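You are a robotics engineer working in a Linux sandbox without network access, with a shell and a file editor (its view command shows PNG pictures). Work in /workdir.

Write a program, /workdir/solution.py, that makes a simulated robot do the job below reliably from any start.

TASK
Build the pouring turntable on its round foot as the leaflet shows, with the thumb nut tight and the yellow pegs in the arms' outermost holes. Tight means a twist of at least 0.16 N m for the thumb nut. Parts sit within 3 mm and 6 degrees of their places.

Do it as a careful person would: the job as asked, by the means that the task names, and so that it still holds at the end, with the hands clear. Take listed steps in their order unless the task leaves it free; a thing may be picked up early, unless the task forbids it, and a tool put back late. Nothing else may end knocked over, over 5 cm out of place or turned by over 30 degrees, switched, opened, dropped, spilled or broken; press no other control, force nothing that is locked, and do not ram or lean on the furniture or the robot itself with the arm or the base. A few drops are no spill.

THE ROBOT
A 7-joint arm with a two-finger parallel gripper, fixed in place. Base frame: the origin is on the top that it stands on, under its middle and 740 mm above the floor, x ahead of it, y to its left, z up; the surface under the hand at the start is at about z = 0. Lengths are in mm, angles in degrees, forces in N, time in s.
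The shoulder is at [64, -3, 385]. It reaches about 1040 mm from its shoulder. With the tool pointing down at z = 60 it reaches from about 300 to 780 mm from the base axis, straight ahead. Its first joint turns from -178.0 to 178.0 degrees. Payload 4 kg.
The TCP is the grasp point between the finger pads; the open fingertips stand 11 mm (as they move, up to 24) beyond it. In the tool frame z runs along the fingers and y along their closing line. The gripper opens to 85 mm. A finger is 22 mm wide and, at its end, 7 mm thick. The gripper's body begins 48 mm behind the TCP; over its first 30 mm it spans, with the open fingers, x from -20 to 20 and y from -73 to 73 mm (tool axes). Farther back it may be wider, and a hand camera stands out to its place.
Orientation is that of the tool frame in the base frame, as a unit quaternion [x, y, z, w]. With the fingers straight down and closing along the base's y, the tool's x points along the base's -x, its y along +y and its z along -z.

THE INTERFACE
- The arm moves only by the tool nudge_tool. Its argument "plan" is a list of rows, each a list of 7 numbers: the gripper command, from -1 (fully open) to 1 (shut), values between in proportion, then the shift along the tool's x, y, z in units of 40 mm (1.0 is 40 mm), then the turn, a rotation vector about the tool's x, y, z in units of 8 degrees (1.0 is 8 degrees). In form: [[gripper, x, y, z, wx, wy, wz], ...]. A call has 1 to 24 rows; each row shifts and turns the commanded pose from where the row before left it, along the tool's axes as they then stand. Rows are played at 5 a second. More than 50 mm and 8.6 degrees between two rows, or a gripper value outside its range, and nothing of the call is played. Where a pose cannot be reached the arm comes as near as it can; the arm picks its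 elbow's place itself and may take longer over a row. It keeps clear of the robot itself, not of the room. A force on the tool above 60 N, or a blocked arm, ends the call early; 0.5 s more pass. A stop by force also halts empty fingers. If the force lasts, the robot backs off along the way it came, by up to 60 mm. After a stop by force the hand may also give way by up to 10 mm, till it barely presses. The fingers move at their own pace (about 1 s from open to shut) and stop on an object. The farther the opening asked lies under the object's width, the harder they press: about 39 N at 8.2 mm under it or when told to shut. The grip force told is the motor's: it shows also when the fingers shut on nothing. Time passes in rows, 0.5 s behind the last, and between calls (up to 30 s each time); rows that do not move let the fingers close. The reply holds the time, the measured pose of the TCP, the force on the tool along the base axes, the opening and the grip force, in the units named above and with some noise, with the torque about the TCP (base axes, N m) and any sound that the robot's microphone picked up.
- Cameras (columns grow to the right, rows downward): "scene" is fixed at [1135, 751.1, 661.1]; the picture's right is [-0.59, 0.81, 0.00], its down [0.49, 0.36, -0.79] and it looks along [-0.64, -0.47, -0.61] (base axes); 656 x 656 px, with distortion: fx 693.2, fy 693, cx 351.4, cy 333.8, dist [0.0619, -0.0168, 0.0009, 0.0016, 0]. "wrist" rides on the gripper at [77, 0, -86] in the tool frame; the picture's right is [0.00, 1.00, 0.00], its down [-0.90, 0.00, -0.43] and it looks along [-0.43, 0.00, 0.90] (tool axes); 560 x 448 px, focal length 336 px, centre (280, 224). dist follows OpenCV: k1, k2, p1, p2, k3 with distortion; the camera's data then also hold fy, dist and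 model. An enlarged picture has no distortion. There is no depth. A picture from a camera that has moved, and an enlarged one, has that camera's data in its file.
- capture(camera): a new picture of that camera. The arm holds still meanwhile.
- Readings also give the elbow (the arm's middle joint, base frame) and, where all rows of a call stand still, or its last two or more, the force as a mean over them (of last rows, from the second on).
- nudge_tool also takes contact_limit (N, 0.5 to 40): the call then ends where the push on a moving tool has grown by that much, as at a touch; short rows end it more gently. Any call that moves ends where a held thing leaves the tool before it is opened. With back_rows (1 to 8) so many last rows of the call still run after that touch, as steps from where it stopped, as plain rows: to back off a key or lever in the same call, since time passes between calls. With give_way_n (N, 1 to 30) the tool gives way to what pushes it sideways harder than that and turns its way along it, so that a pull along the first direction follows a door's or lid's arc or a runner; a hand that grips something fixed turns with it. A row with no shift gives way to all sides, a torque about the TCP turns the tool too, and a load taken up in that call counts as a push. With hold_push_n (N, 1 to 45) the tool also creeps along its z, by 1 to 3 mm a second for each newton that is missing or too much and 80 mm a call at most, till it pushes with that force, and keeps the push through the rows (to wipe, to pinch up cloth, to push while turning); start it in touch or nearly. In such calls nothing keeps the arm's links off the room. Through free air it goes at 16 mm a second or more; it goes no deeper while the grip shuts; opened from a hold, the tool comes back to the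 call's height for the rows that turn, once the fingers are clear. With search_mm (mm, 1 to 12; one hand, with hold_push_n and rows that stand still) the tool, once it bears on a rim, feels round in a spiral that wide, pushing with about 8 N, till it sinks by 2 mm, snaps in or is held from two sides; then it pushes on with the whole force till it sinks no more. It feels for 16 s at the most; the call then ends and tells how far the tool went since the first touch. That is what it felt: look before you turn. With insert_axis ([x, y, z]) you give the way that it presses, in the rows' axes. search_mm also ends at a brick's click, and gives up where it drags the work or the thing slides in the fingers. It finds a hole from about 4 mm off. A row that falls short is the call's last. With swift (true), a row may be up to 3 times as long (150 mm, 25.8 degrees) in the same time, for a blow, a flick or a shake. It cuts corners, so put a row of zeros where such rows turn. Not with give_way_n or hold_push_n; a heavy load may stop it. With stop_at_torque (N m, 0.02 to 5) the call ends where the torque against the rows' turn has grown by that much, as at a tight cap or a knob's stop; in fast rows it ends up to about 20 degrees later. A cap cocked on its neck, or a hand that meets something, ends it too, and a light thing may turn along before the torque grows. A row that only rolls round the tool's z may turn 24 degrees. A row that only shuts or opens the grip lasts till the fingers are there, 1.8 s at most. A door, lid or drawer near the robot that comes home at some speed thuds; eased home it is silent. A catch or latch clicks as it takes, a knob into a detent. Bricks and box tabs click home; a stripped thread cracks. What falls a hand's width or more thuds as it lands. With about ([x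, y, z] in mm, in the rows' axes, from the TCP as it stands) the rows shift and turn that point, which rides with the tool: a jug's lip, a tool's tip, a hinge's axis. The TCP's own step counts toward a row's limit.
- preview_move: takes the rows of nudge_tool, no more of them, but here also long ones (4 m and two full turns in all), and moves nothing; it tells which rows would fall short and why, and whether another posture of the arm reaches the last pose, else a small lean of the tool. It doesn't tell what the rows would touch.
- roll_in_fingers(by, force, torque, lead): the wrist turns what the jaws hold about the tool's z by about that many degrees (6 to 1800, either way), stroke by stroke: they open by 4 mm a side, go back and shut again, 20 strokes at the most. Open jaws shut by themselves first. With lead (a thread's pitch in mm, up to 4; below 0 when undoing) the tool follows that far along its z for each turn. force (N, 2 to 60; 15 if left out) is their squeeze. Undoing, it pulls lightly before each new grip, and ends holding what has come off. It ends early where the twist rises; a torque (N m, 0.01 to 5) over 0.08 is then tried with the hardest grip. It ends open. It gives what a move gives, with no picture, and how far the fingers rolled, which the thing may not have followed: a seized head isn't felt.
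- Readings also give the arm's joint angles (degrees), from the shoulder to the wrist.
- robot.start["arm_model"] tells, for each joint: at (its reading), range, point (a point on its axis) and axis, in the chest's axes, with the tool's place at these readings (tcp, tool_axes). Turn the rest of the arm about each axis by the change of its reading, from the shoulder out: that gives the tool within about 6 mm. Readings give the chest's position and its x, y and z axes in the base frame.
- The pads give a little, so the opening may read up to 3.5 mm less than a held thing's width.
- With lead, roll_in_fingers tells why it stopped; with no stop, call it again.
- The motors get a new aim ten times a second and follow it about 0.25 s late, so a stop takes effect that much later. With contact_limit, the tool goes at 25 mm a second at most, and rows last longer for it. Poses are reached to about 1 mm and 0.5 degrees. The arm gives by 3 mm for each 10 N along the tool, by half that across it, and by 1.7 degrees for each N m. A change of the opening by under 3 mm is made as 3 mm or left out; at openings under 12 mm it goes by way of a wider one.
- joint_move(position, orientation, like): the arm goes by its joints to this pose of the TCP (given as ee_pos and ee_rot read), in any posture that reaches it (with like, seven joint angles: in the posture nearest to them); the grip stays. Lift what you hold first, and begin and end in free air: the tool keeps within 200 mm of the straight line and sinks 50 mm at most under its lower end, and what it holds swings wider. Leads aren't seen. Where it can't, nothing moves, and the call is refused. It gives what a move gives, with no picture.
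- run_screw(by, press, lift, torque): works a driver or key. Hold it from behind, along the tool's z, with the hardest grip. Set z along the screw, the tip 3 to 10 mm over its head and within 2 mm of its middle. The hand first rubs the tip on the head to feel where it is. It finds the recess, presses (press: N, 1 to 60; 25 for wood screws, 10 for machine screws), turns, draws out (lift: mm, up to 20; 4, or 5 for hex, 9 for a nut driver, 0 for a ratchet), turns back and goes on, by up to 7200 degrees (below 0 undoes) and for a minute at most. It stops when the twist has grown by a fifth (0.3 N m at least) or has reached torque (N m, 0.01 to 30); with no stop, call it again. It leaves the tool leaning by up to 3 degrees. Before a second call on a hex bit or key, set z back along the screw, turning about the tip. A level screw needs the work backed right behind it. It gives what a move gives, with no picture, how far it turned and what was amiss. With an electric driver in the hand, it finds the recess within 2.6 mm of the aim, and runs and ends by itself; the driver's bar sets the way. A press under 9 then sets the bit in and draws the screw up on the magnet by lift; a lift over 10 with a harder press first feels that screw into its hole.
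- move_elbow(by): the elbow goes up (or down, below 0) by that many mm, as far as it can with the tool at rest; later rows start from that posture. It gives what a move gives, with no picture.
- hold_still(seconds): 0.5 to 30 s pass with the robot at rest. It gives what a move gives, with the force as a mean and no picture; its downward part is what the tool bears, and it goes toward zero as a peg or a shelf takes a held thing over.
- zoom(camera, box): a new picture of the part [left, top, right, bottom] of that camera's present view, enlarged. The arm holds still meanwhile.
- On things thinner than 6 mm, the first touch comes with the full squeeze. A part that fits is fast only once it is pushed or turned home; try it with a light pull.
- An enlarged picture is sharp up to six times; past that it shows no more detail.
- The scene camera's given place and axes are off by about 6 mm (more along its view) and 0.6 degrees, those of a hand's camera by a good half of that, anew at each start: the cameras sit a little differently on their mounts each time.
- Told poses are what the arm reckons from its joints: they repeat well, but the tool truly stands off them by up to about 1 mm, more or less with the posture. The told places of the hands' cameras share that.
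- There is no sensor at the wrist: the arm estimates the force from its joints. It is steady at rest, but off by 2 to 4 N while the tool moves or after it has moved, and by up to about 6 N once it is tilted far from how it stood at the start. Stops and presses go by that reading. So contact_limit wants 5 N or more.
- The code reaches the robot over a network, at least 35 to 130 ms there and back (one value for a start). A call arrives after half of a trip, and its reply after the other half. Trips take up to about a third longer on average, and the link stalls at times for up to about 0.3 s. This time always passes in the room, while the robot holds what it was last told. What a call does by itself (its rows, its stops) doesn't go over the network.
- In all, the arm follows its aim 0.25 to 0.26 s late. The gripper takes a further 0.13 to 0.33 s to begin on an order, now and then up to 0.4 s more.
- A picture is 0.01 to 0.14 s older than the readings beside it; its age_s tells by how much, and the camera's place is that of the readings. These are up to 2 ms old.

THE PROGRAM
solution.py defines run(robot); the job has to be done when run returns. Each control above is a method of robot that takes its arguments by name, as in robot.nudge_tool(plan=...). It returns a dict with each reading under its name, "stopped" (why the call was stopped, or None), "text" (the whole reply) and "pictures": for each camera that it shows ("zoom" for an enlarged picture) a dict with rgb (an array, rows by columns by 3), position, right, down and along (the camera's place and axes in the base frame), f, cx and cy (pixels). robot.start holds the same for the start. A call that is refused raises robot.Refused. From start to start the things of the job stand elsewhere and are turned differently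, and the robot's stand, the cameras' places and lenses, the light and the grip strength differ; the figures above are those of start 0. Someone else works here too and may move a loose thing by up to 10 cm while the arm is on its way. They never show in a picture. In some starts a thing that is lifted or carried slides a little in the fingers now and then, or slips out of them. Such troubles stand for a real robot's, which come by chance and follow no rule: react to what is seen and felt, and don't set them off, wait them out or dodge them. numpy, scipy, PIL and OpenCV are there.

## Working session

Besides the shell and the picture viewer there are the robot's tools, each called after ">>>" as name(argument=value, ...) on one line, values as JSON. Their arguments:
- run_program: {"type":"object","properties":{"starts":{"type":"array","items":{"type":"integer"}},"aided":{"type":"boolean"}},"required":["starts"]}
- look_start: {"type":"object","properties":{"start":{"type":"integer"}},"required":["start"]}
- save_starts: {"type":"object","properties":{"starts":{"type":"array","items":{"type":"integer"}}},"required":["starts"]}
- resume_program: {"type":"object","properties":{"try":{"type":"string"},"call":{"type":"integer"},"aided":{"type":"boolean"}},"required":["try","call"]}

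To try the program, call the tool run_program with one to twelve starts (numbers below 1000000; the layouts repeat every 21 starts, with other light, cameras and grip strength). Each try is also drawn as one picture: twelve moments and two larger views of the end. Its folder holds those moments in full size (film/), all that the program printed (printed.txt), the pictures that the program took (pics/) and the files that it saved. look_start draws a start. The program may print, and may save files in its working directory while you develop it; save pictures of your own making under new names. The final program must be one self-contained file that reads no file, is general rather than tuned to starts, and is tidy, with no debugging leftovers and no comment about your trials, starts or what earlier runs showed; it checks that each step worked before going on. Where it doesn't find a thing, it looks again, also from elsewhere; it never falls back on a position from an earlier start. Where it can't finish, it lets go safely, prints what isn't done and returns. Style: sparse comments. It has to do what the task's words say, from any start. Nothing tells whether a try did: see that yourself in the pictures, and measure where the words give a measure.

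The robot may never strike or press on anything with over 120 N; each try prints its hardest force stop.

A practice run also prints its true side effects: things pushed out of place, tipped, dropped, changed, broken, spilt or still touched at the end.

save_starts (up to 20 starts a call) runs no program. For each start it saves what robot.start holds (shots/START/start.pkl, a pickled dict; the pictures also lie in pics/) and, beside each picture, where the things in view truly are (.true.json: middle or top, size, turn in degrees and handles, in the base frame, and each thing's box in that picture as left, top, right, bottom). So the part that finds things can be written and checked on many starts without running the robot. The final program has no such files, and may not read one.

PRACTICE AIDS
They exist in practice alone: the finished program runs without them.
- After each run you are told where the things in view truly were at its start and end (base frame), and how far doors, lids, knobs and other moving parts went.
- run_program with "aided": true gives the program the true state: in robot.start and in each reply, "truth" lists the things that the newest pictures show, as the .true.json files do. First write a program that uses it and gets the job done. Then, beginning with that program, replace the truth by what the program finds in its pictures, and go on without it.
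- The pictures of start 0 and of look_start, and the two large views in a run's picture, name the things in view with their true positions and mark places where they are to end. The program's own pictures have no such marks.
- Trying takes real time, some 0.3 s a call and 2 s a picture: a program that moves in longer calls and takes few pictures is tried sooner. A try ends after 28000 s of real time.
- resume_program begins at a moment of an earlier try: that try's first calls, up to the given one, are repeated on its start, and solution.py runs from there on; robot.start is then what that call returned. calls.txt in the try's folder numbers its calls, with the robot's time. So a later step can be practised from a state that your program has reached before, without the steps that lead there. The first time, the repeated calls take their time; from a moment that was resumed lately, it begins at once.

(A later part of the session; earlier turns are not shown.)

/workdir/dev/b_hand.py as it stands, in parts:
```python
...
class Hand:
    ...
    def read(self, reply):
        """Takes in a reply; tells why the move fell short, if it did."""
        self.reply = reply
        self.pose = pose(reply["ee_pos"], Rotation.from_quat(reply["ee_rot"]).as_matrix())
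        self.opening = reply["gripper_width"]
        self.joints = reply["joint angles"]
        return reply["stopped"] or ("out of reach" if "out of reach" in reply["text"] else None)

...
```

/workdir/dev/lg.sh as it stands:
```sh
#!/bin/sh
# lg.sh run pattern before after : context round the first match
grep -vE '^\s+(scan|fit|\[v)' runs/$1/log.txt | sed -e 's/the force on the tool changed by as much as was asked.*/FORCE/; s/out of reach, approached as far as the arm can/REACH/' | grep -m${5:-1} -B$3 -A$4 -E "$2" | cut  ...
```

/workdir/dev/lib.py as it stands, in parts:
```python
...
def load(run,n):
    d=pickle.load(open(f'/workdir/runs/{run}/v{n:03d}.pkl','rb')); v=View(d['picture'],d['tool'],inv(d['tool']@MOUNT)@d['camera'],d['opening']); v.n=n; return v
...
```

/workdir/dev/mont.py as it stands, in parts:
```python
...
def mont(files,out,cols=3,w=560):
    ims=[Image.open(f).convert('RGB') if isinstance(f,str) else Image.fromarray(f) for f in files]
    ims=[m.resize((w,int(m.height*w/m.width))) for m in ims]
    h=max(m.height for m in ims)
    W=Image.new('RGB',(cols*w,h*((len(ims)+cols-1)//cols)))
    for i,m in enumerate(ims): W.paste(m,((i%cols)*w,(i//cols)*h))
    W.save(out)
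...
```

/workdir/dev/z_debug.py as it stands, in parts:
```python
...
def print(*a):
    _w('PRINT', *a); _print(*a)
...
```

```bash
cd /workdir; dev/lg.sh 026_start16 'PRINT' 0 60 | tail -32; echo; dev/lg.sh 026_start12 'picked thumb' 0 12 4 | tail -13; echo;  dev/lg.sh 026_start13 'out of reach' 9 3 3 | tail -32; grep -A3 -m3 'short arm' runs/026_start15/log.txt | grep -E 'fit|scan' | head -8; python3 - <<'E'
import pickle,glob
d=pickle.load(open(glob.glob('/workdir/shots/0/start.pkl')[0],'rb')); print({k:v for k,v in d['arm_model'].items()})
E
```

```text
  >> t 197.3 [243.2, 378.4, 43.2] yaw 64 F [1.1, -1.1, 3.6] w 34.0 j [40, 57, -35, 110, 63, 33, -55] 
  >> t 198.5 [243.7, 378.1, 35.1] yaw 64 F [2.6, 0.1, 1.8] w 34.0 j [41, 58, -34, 110, 64, 32, -56] 
  >> t 199.9 [243.8, 378.1, 35.3] yaw 64 F [2.7, 0.2, 2.1] w 23.2 j [41, 58, -34, 110, 64, 32, -56] 
* picked brass spacer 23.2 [0.03 0.43 0.16] lean 0.0 bend 16.6 part [243.8 377.7  20.9] room 96.1 held lean 0
  >> t 201.4 [243.9, 378.3, 65.3] yaw 64 F [3.0, -1.3, -0.6] w 23.2 j [38, 56, -39, 110, 61, 37, -53] 
* RESULT brass spacer 1 True t 201.4
* held brass spacer expected [-0.41  0.   14.36] moved [-0.14  0.1   0.13] [0. 0. 0.] 0.8
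  >> t 203.7 [245.3, 377.6, 175.3] yaw 58 F [1.6, -0.5, 0.4] w 23.2 j [31, 44, -49, 108, 45, 49, -47] 
  >> t 205.1 [353.3, 265.8, 174.9] yaw 58 F [1.0, -1.9, -1.3] w 40.5 j [7, 43, -51, 113, 47, 47, -28] 
  >> t 208.7 [353.3, 265.8, 174.9] yaw 58 F [1.8, 1.0, -0.4] w 40.5 j [7, 43, -51, 113, 47, 47, -29] 
  >> t 209.6 [353.3, 265.8, 174.9] yaw 58 F [1.8, 1.0, -0.4] w 40.5 j [7, 43, -51, 113, 47, 47, -29] 
  >> t 210.4 [353.3, 265.8, 174.9] yaw 58 F [1.8, 1.0, -0.3] w 40.5 j [7, 43, -51, 113, 47, 47, -29] 
* DROP brass spacer 2 row 0 of 4 from [272. 349. 175.] axis [447. 201.] truth [([350.0, 395.0, 11.0], 79.0, 90)] next v 26 t 210.4
* ==== install brass spacer state_0.pkl t 210.4
  >> t 213.2 [559.7, 319.5, 324.5] yaw 90 F [2.2, -2.0, 0.8] w 85.2 j [10, 54, -60, 57, 45, 88, 32] 
  >> t 214.2 [559.7, 319.6, 324.6] yaw 90 F [2.2, -2.0, 0.8] w 85.2 j [10, 54, -60, 57, 45, 88, 32] 
  >> t 216.9 [338.5, 178.0, 260.3] yaw 90 F [2.4, -0.7, 0.5] w 85.2 j [-18, 35, -74, 118, 40, 58, 13] 
  >> t 221.6 [337.7, 177.7, 259.8] yaw 33 F [1.0, 0.5, 0.2] w 85.2 j [29, 15, -4, 119, 1, 45, -1] 
  >> t 224.4 [229.5, 339.4, 324.6] yaw 90 F [1.1, -0.6, -2.1] w 85.2 j [45, 16, -22, 104, 7, 60, 18] 
* flat [([749.0, 274.0, 21.0], 0.59), ([668.0, 218.0, 21.0], 0.58), ([206.0, 209.0, 21.0], 0.51), ([349.0, 393.0, 21.0], 0.47)]
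* any [([351.0, 397.0, 13.0], 0.71), ([349.0, 393.0, 15.0], 0.47), ([-8.0, 201.0, 13.0], 0.3), ([345.0, 411.0, 13.0], 0.26), ([751.0, 325.0, 13.0], 0.2), ([586.0, 69.0, 13.0], 0.18)]
  >> t 235.2 [351.6, 396.7, 94.8] yaw 53 F [2.1, -0.3, 0.6] w 54.5 j [48, 49, -7, 96, 9, 35, -7] 
  >> t 241.0 [339.5, 287.2, 174.7] yaw -96 F [0.7, 1.0, 0.6] w 85.2 j [67, 34, 31, 114, -28, 38, -114] 
  >> t 241.8 [339.5, 287.3, 174.7] yaw -96 F [0.7, 1.0, 0.7] w 85.2 j [67, 34, 31, 114, -28, 38, -114] 
  >> t 244.8 [440.2, 330.9, 174.8] yaw -36 F [1.9, -0.3, 1.3] w 85.2 j [50, 41, 15, 93, -13, 47, -66] 
* fallen brass spacer v [29, 30] middle [350.1 395.6  10.5] tilt 89 toward 170 low -1.3 score 0.88 [0.82 0.94]
  >> t 250.6 [237.2, 416.5, 175.1] yaw -11 F [2.3, -0.3, 1.5] w 33.5 j [109, 53, 15, 102, 48, 57, -146] 
  >> t 258.8 [310.2, 402.6, 39.4] yaw -11 F [0.5, 0.7, 0.9] w 33.5 j [103, 72, 20, 100, 56, 40, -158] 
  >> t 259.9 [309.3, 403.5, 39.0] yaw -10 F [3.1, -1.3, -0.3] w 33.5 j [104, 72, 20, 100, 56, 41, -158] 
  >> t 261.4 [328.2, 399.8, 26.4] yaw -11 F [2.2, -0.6, 1.9] w 33.5 j [102, 74, 22, 100, 57, 38, -159] 
  >> t 262.6 [333.7, 399.0, 22.4] yaw -11 F [2.8, 1.0, 2.2] w 33.5 j [102, 74, 22, 100, 58, 37, -160] 
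  >> t 264.2 [334.1, 399.3, 22.8] yaw -11 F [2.0, -0.1, 4.1] w 24.0 j [102, 74, 22, 100, 58, 37, -159] 

* picked thumb nut 30.1 [-0.55  0.   -0.22] lean 55.0 bend 81.6 part [246.4 379.7  22.9] room 4.5 held lean 36
  >> t 492.9 [353.4, 378.6, 102.0] yaw 180 F [2.1, -2.0, -1.1] w 30.1 j [33, 78, -4, 47, 155, -100, -29] 
  >> t 495.0 [352.9, 379.9, 175.1] yaw 180 F [0.8, -2.1, -0.1] w 30.1 j [32, 71, -5, 50, 155, -104, -32] 
  >> t 497.2 [260.4, 260.8, 260.1] yaw 180 F [-1.2, 0.1, -1.7] w 30.1 j [64, 14, 14, 121, 175, -44, -47] 
  >> t 498.3 [256.9, 276.3, 250.2] yaw 178 F [0.8, 1.5, 0.4] w 30.1 j [77, 16, 24, 122, 175, -40, -53] !! ["REACH: row 1 (row 1: the arm would meet the robot's body; short by 4.0 mm and 1.0 degrees)"]
PRINT thumb nut: the hand did not get there (out of reach)
  >> t 499.1 [256.8, 276.2, 249.7] yaw 178 F [0.2, 0.1, 0.6] w 30.1 j [77, 16, 24, 122, 175, -40, -53] 
  >> t 500.6 [256.9, 276.2, 249.7] yaw 178 F [0.1, 0.1, 0.6] w 30.1 j [77, 16, 24, 122, 175, -40, -53] 
  >> t 501.4 [251.7, 268.6, 259.7] yaw 178 F [0.3, -1.0, -0.3] w 30.1 j [73, 15, 23, 120, 171, -45, -47] 
  >> t 502.4 [249.4, 279.2, 251.7] yaw 176 F [-0.2, 0.9, 0.5] w 30.1 j [77, 16, 23, 121, 174, -42, -54] !! ["REACH: row 1 (row 1: the arm would meet the robot's body; short by 8.0 mm and 2.0 degrees)"]
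PRINT thumb nut: the hand did not get there (out of reach)
  >> t 503.2 [249.5, 279.2, 252.0] yaw 176 F [-0.2, 0.9, 0.5] w 30.1 j [77, 16, 23, 121, 174, -42, -54] 
  >> t 504.6 [249.5, 279.2, 252.0] yaw 176 F [-0.2, 0.9, 0.5] w 30.1 j [77, 16, 23, 121, 174, -42, -54] 

  >> t 212.7 [568.2, 270.2, 176.0] yaw -105 F [1.4, 0.6, -0.2] w 42.4 j [41, 50, 25, 76, -22, 58, -118] 
  >> t 215.0 [497.3, 148.5, 174.8] yaw -124 F [1.3, 1.0, 2.3] w 84.8 j [37, 39, 29, 102, -26, 44, -119] 
  >> t 217.3 [497.4, 148.6, 174.9] yaw -124 F [1.4, 0.8, 2.2] w 84.8 j [37, 39, 29, 102, -26, 44, -119] 
  >> t 220.3 [607.4, 139.1, 174.6] yaw -65 F [-0.1, 0.7, 1.1] w 84.8 j [21, 47, 13, 78, -12, 55, -69] 
* fallen short arm v [41, 42] middle [559.7 238.5   6.7] tilt 180 toward -126 low 0.1 score 0.95 [0.94 0.95]
  >> t 232.0 [553.0, 309.0, 172.2] yaw -105 F [1.5, 0.6, 2.6] w 37.5 j [47, 76, 33, 26, -10, 106, -136] 
  >> t 234.0 [568.0, 320.9, 153.0] yaw -105 F [0.5, 0.1, 1.3] w 37.5 j [42, 85, 33, 5, -12, 116, -140] !! ['REACH: row 4 (row 4: joint 6 at its end (1 is at the shoulder); short by 9.0 mm and 0.0 degrees)']
  >> t 234.8 [567.8, 320.9, 152.8] yaw -105 F [0.2, 0.4, 1.5] w 37.5 j [42, 85, 33, 5, -12, 116, -140] 
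  >> t 235.7 [568.1, 320.9, 151.7] yaw -105 F [0.5, 0.6, 1.7] w 37.5 j [42, 85, 33, 5, -12, 116, -140] !! ['REACH: row 1 (row 1: joint 4, 6 at its end (1 is at the shoulder); short by 18.0 mm and 0.0 degrees)']
PRINT short arm: the hand did not get there (out of reach)
  >> t 236.9 [568.1, 320.9, 151.6] yaw -105 F [0.4, 0.5, 1.6] w 41.6 j [42, 85, 33, 5, -12, 116, -140] 
  >> t 238.1 [552.8, 307.4, 173.3] yaw -105 F [1.4, 1.6, 0.9] w 41.6 j [47, 75, 33, 27, -10, 105, -136] 
  >> t 241.3 [496.7, 148.9, 175.4] yaw -124 F [1.2, 1.0, 1.7] w 85.3 j [37, 39, 29, 102, -26, 45, -120] 
--
  >> t 1092.9 [614.9, 223.0, 67.8] yaw 86 F [0.8, 0.3, 1.4] w 22.4 j [27, 60, 10, 72, -12, 48, 71] 
  >> t 1093.8 [615.0, 223.0, 68.1] yaw 86 F [0.8, 0.2, 1.2] w 22.4 j [27, 60, 10, 72, -12, 48, 71] 
  >> t 1094.8 [613.8, 223.8, 67.1] yaw 86 F [1.0, -0.3, 2.2] w 22.4 j [27, 60, 10, 72, -12, 47, 71] 
  >> t 1096.3 [614.2, 223.1, 45.4] yaw 86 F [-0.3, 1.1, 3.1] w 22.4 j [26, 63, 9, 72, -12, 45, 71] 
  >> t 1097.5 [613.8, 223.0, 37.4] yaw 86 F [1.0, 0.4, 3.2] w 22.4 j [26, 63, 9, 72, -12, 45, 71] 
  >> t 1099.0 [613.8, 223.0, 37.5] yaw 86 F [0.9, 0.4, 3.0] w 11.9 j [26, 63, 9, 72, -12, 45, 71] 
* picked short arm 11.9 [-0.28 -0.2   0.04] lean 0.0 bend 44.4 part [610.6 255.6  16.9] room 11.4 held lean 90
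  >> t 1100.4 [613.7, 222.9, 67.2] yaw 86 F [0.4, 1.0, -0.2] w 11.9 j [26, 60, 9, 72, -11, 47, 71] 
  >> t 1103.8 [498.1, 242.3, 198.0] yaw 121 F [1.4, 1.0, 2.1] w 11.9 j [30, 72, 3, 31, -1, 117, 93] !! ['REACH: row 14 (row 14: joint 6 at its end (1 is at the shoulder); short by 10.0 mm and 5.0 degrees)']
PRINT short arm: the hand did not get there (out of reach)
  >> t 1104.8 [498.2, 242.2, 197.6] yaw 121 F [1.0, 1.1, 2.2] w 11.9 j [30, 72, 3, 31, -1, 117, 93] 
  >> t 1105.8 [496.8, 241.9, 198.3] yaw 122 F [1.1, 1.9, 2.4] w 11.9 j [30, 73, 3, 31, -1, 117, 93] !! ['REACH: row 1 (row 1: joint 6 at its end (1 is at the shoulder); short by 10.0 mm and 5.0 degrees)']
PRINT short arm: the hand did not get there (out of reach)
  >> t 1106.6 [496.8, 241.6, 197.8] yaw 122 F [1.1, 1.2, 1.7] w 11.9 j [30, 73, 3, 31, -1, 117, 93] 
  >> t 1107.8 [493.5, 241.8, 197.5] yaw 122 F [1.0, 1.3, 1.5] w 11.9 j [30, 73, 3, 32, -1, 117, 93] !! ['REACH: row 1 (row 1: joint 6 at its end (1 is at the shoulder); short by 10.0 mm and 5.0 degrees)']
PRINT short arm: the hand did not get there (out of reach)
    scan v21 short arm: [781. 282.  21.]@-79=0.65 [786. 251.  21.]@-79=0.35
    scan v22 short arm: [344. -52.  21.]@-79=0.05 [432. -45.  21.]@-90=0.05
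    scan v36 short arm: [784. 282.  21.]@-80=0.65
{'at': [55.4, 20.01, -6.86, 97.18, 2.62, 62.92, 116.97], 'range': [[-175.0, 175.0], [-126.0, 126.0], [-175.0, 175.0], [2.0, 145.0], [-175.0, 175.0], [-117.0, 117.0], [-175.0, 175.0]], 'point': [[60.0, 0.0, -128.3], [64.4, -3.1, 0.0], [110.6, 52.6, 197.7], [145.8, 114.9, 395.6], [224.3, 283.4, 301.2], [267.0, 367.6, 253.0], [266.8, 367.8, 85.6]], 'axis': [[0.0, 0.0, 1.0], [-0.8232, 0.5678, 0.0], [-0.1943, -0.2817, -0.9396], [-0.881, 0.4713, 0.0409], [-0.4037, -0.794, 0.4545], [-0.8914, 0.4533, 0.0002], [-0.0002, -0.0008, 1.0]], 'slides': [False, False, False, False, False, False, False], 'tcp': [266.9, 367.9, -56.5], 'tool_axes': [[-1.0, -0.0002, -0.0002], [-0.0002, 1.0, 0.0008], [0.0002, 0.0008, -1.0]]}
```

```bash
cd /workdir; python3 - <<'E'
exec(open('/workdir/dev/lib.py').read())
from dev.mont import mont
ims=[np.clip(load('026_start15',n).rgb,0,255).astype(np.uint8) for n in (36,37,38,41,43,44)]
mont(ims,'dev/m.png',3,520)
E
dev/lg.sh 026_start15 't 246.1' 0 30 | cut -c1-150; cat shots/0/pics/*wrist*.true.json 2>/dev/null | python3 -c "
import json,sys
d=json.load(sys.stdin)
for t in (d if isinstance(d,list) else d.get('things',d)): print({k:v for k,v in t.items() if k!='box'})" | cut -c1-200 | head -20
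```

```text
  >> t 246.1 [730.5, 273.8, 46.1] yaw -79 F [-2.1, -0.1, 4.8] w 37.9 j [23, 82, 5, 23, -5, 73, -99] 
  >> t 247.2 [730.3, 274.0, 46.2] yaw -79 F [-0.4, -0.3, 1.0] w 37.9 j [23, 82, 5, 24, -5, 73, -99] !! ["stopped in row 3: FORCE
  >> t 248.2 [730.3, 274.1, 48.5] yaw -79 F [-0.6, 0.3, -0.1] w 37.6 j [23, 81, 5, 24, -5, 72, -99] 
  >> t 249.4 [731.1, 274.3, 46.2] yaw -79 F [-0.1, 0.7, 0.3] w 37.6 j [23, 82, 5, 23, -5, 73, -99] !! ["stopped in row 3: FORCE
  >> t 250.3 [731.1, 274.3, 48.4] yaw -79 F [0.3, 0.9, -0.9] w 37.6 j [23, 81, 5, 24, -5, 73, -99] 
  >> t 251.1 [731.0, 274.3, 48.1] yaw -79 F [0.2, 0.6, -1.0] w 37.6 j [23, 81, 5, 24, -5, 73, -99] 
  >> t 252.0 [730.4, 273.9, 64.3] yaw -79 F [0.1, 0.4, 1.2] w 37.6 j [23, 80, 5, 24, -5, 73, -99] 
PRINT short arm: the fingers met something beside the short arm
  >> t 253.1 [730.5, 273.9, 64.6] yaw -79 F [-0.2, 0.5, 0.6] w 41.5 j [23, 80, 5, 24, -5, 73, -99] 
  >> t 254.9 [721.2, 270.0, 172.7] yaw -79 F [1.9, 0.8, -0.3] w 41.5 j [23, 70, 5, 27, -5, 81, -99] 
  >> t 260.6 [738.9, 209.4, 175.1] yaw 101 F [0.7, 1.2, 0.3] w 85.2 j [14, 71, -14, 25, 14, 83, 80] 
  >> t 262.2 [743.5, 211.4, 95.2] yaw 101 F [0.5, 0.9, -0.4] w 85.2 j [14, 77, -14, 26, 14, 76, 80] 
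  >> t 264.3 [738.3, 209.4, 174.2] yaw 101 F [-0.3, 0.8, 0.3] w 38.4 j [14, 71, -14, 25, 13, 83, 81] 
  >> t 270.1 [742.6, 209.7, 64.0] yaw 101 F [-0.3, -0.9, 2.3] w 38.4 j [14, 79, -13, 28, 14, 72, 80] 
  >> t 271.3 [742.8, 210.5, 64.7] yaw 101 F [0.1, 0.6, 1.8] w 38.4 j [14, 79, -13, 27, 14, 73, 80] 
  >> t 272.8 [743.5, 211.5, 45.6] yaw 101 F [-0.2, 1.6, 4.8] w 38.4 j [14, 82, -13, 25, 14, 73, 80] 
  >> t 273.9 [743.3, 211.5, 45.5] yaw 101 F [-0.7, -0.6, 2.6] w 38.4 j [14, 82, -13, 24, 14, 74, 80] !! ["stopped in row 3: FORCE
  >> t 274.9 [743.9, 211.2, 48.1] yaw 101 F [0.8, 0.0, -0.4] w 38.4 j [14, 82, -13, 24, 14, 74, 80] 
  >> t 276.1 [744.0, 211.6, 45.7] yaw 101 F [-0.8, 0.7, 1.7] w 38.4 j [14, 82, -13, 24, 13, 74, 80] !! ["stopped in row 3: FORCE
  >> t 277.0 [743.7, 211.4, 48.2] yaw 101 F [-0.7, 0.3, 0.3] w 38.4 j [14, 82, -13, 25, 14, 73, 80] 
  >> t 277.8 [743.6, 211.5, 48.1] yaw 101 F [-0.6, 0.2, 0.5] w 38.4 j [14, 82, -13, 24, 14, 74, 80] 
  >> t 278.5 [743.5, 211.1, 63.7] yaw 101 F [-0.8, -0.3, -0.2] w 38.4 j [14, 80, -13, 25, 13, 75, 80] 
PRINT short arm: the fingers met something beside the short arm
  >> t 279.8 [743.8, 211.4, 64.0] yaw 101 F [0.0, 0.9, -0.9] w 42.4 j [14, 80, -13, 25, 13, 75, 80] 
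  >> t 281.7 [739.2, 210.1, 173.9] yaw 101 F [-0.1, 1.0, 0.0] w 42.4 j [14, 72, -13, 23, 13, 84, 80] 
  >> t 284.2 [561.6, 321.0, 325.3] yaw 90 F [-0.4, -0.6, 0.5] w 85.2 j [26, 44, -13, 56, 9, 80, 51] 
  >> t 287.2 [231.0, 340.3, 325.3] yaw 90 F [-0.4, 0.1, 0.0] w 85.2 j [46, 16, -21, 104, 6, 60, 20] 
* flat [([735.0, 242.0, 21.0], 0.63), ([739.0, 210.0, 21.0], 0.36)]
  >> t 298.8 [762.4, 247.5, 90.8] yaw 11 F [1.0, 0.3, -0.1] w 60.0 j [21, 71, 4, 40, -3, 57, -7] 
  >> t 300.8 [770.2, 249.1, 46.0] yaw 11 F [-0.9, 1.8, -0.1] w 60.0 j [21, 77, 4, 35, -3, 56, -8] 
  >> t 302.3 [770.1, 248.8, 33.0] yaw 11 F [0.0, 1.0, 0.1] w 60.0 j [21, 78, 4, 35, -3, 56, -8] 
{'name': 'turntable foot', 'centre': [437.0, 211.0, 52.0], 'size': [160.0, 160.0, 104.0], 'yaw': 170.0, 'tilt': 0, 'foot_top_z': [0.0, 104.0]}
{'name': 'brass spacer', 'centre': [273.0, 385.0, 15.0], 'size': [24.0, 23.0, 12.0], 'yaw': 171.0, 'tilt': 0, 'foot_top_z': [9.0, 21.0]}
{'name': 'thrust bearing', 'centre': [262.0, 316.0, 15.0], 'size': [36.0, 34.0, 11.0], 'yaw': 171.0, 'tilt': 0, 'foot_top_z': [9.0, 20.0]}
{'name': 'turntable hub', 'centre': [248.0, 227.0, 27.0], 'size': [40.0, 38.0, 37.0], 'yaw': -169.0, 'tilt': 0, 'foot_top_z': [9.0, 46.0]}
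{'name': 'drip guard', 'centre': [121.0, 251.0, 16.0], 'size': [124.0, 124.0, 14.0], 'yaw': -179.0, 'tilt': 0, 'foot_top_z': [9.0, 23.0]}
{'name': 'short turntable arm', 'centre': [774.0, 273.0, 15.0], 'size': [201.0, 32.0, 12.0], 'yaw': -74.0, 'tilt': 0, 'foot_top_z': [9.0, 21.0]}
{'name': 'long turntable arm', 'centre': [851.0, 295.0, 15.0], 'size': [252.0, 32.0, 12.0], 'yaw': -74.0, 'tilt': 0, 'foot_top_z': [9.0, 21.0]}
{'name': 'steel washer', 'centre': [188.0, 403.0, 19.0], 'size': [30.0, 29.0, 3.0], 'yaw': 171.0, 'tilt': 0, 'foot_top_z': [17.0, 20.0]}
{'name': 'canvas peg', 'centre': [658.0, 334.0, 34.0], 'size': [18.0, 18.0, 44.0], 'yaw': -164.0, 'tilt': 0, 'foot_top_z': [12.0, 56.0]}
{'name': 'canvas peg', 'centre': [674.0, 277.0, 34.0], 'size': [18.0, 18.0, 44.0], 'yaw': -164.0, 'tilt': 0, 'foot_top_z': [12.0, 56.0]}
{'name': 'canvas peg', 'centre': [690.0, 219.0, 34.0], 'size': [18.0, 18.0, 44.0], 'yaw': -164.0, 'tilt': 0, 'foot_top_z': [12.0, 56.0]}
{'name': 'canvas peg', 'centre': [707.0, 161.0, 34.0], 'size': [18.0, 18.0, 44.0], 'yaw': -164.0, 'tilt': 0, 'foot_top_z': [12.0, 56.0]}
{'name': 'thumb nut', 'centre': [103.0, 401.0, 16.0], 'size': [30.0, 29.0, 14.0], 'yaw': 171.0, 'tilt': 0, 'foot_top_z': [9.0, 23.0]}
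{'name': 'parts board', 'centre': [174.0, 299.0, 9.0], 'size': [260.0, 300.0, 17.0], 'yaw': 171.0, 'tilt': 0, 'foot_top_z': [0.0, 17.0]}
```

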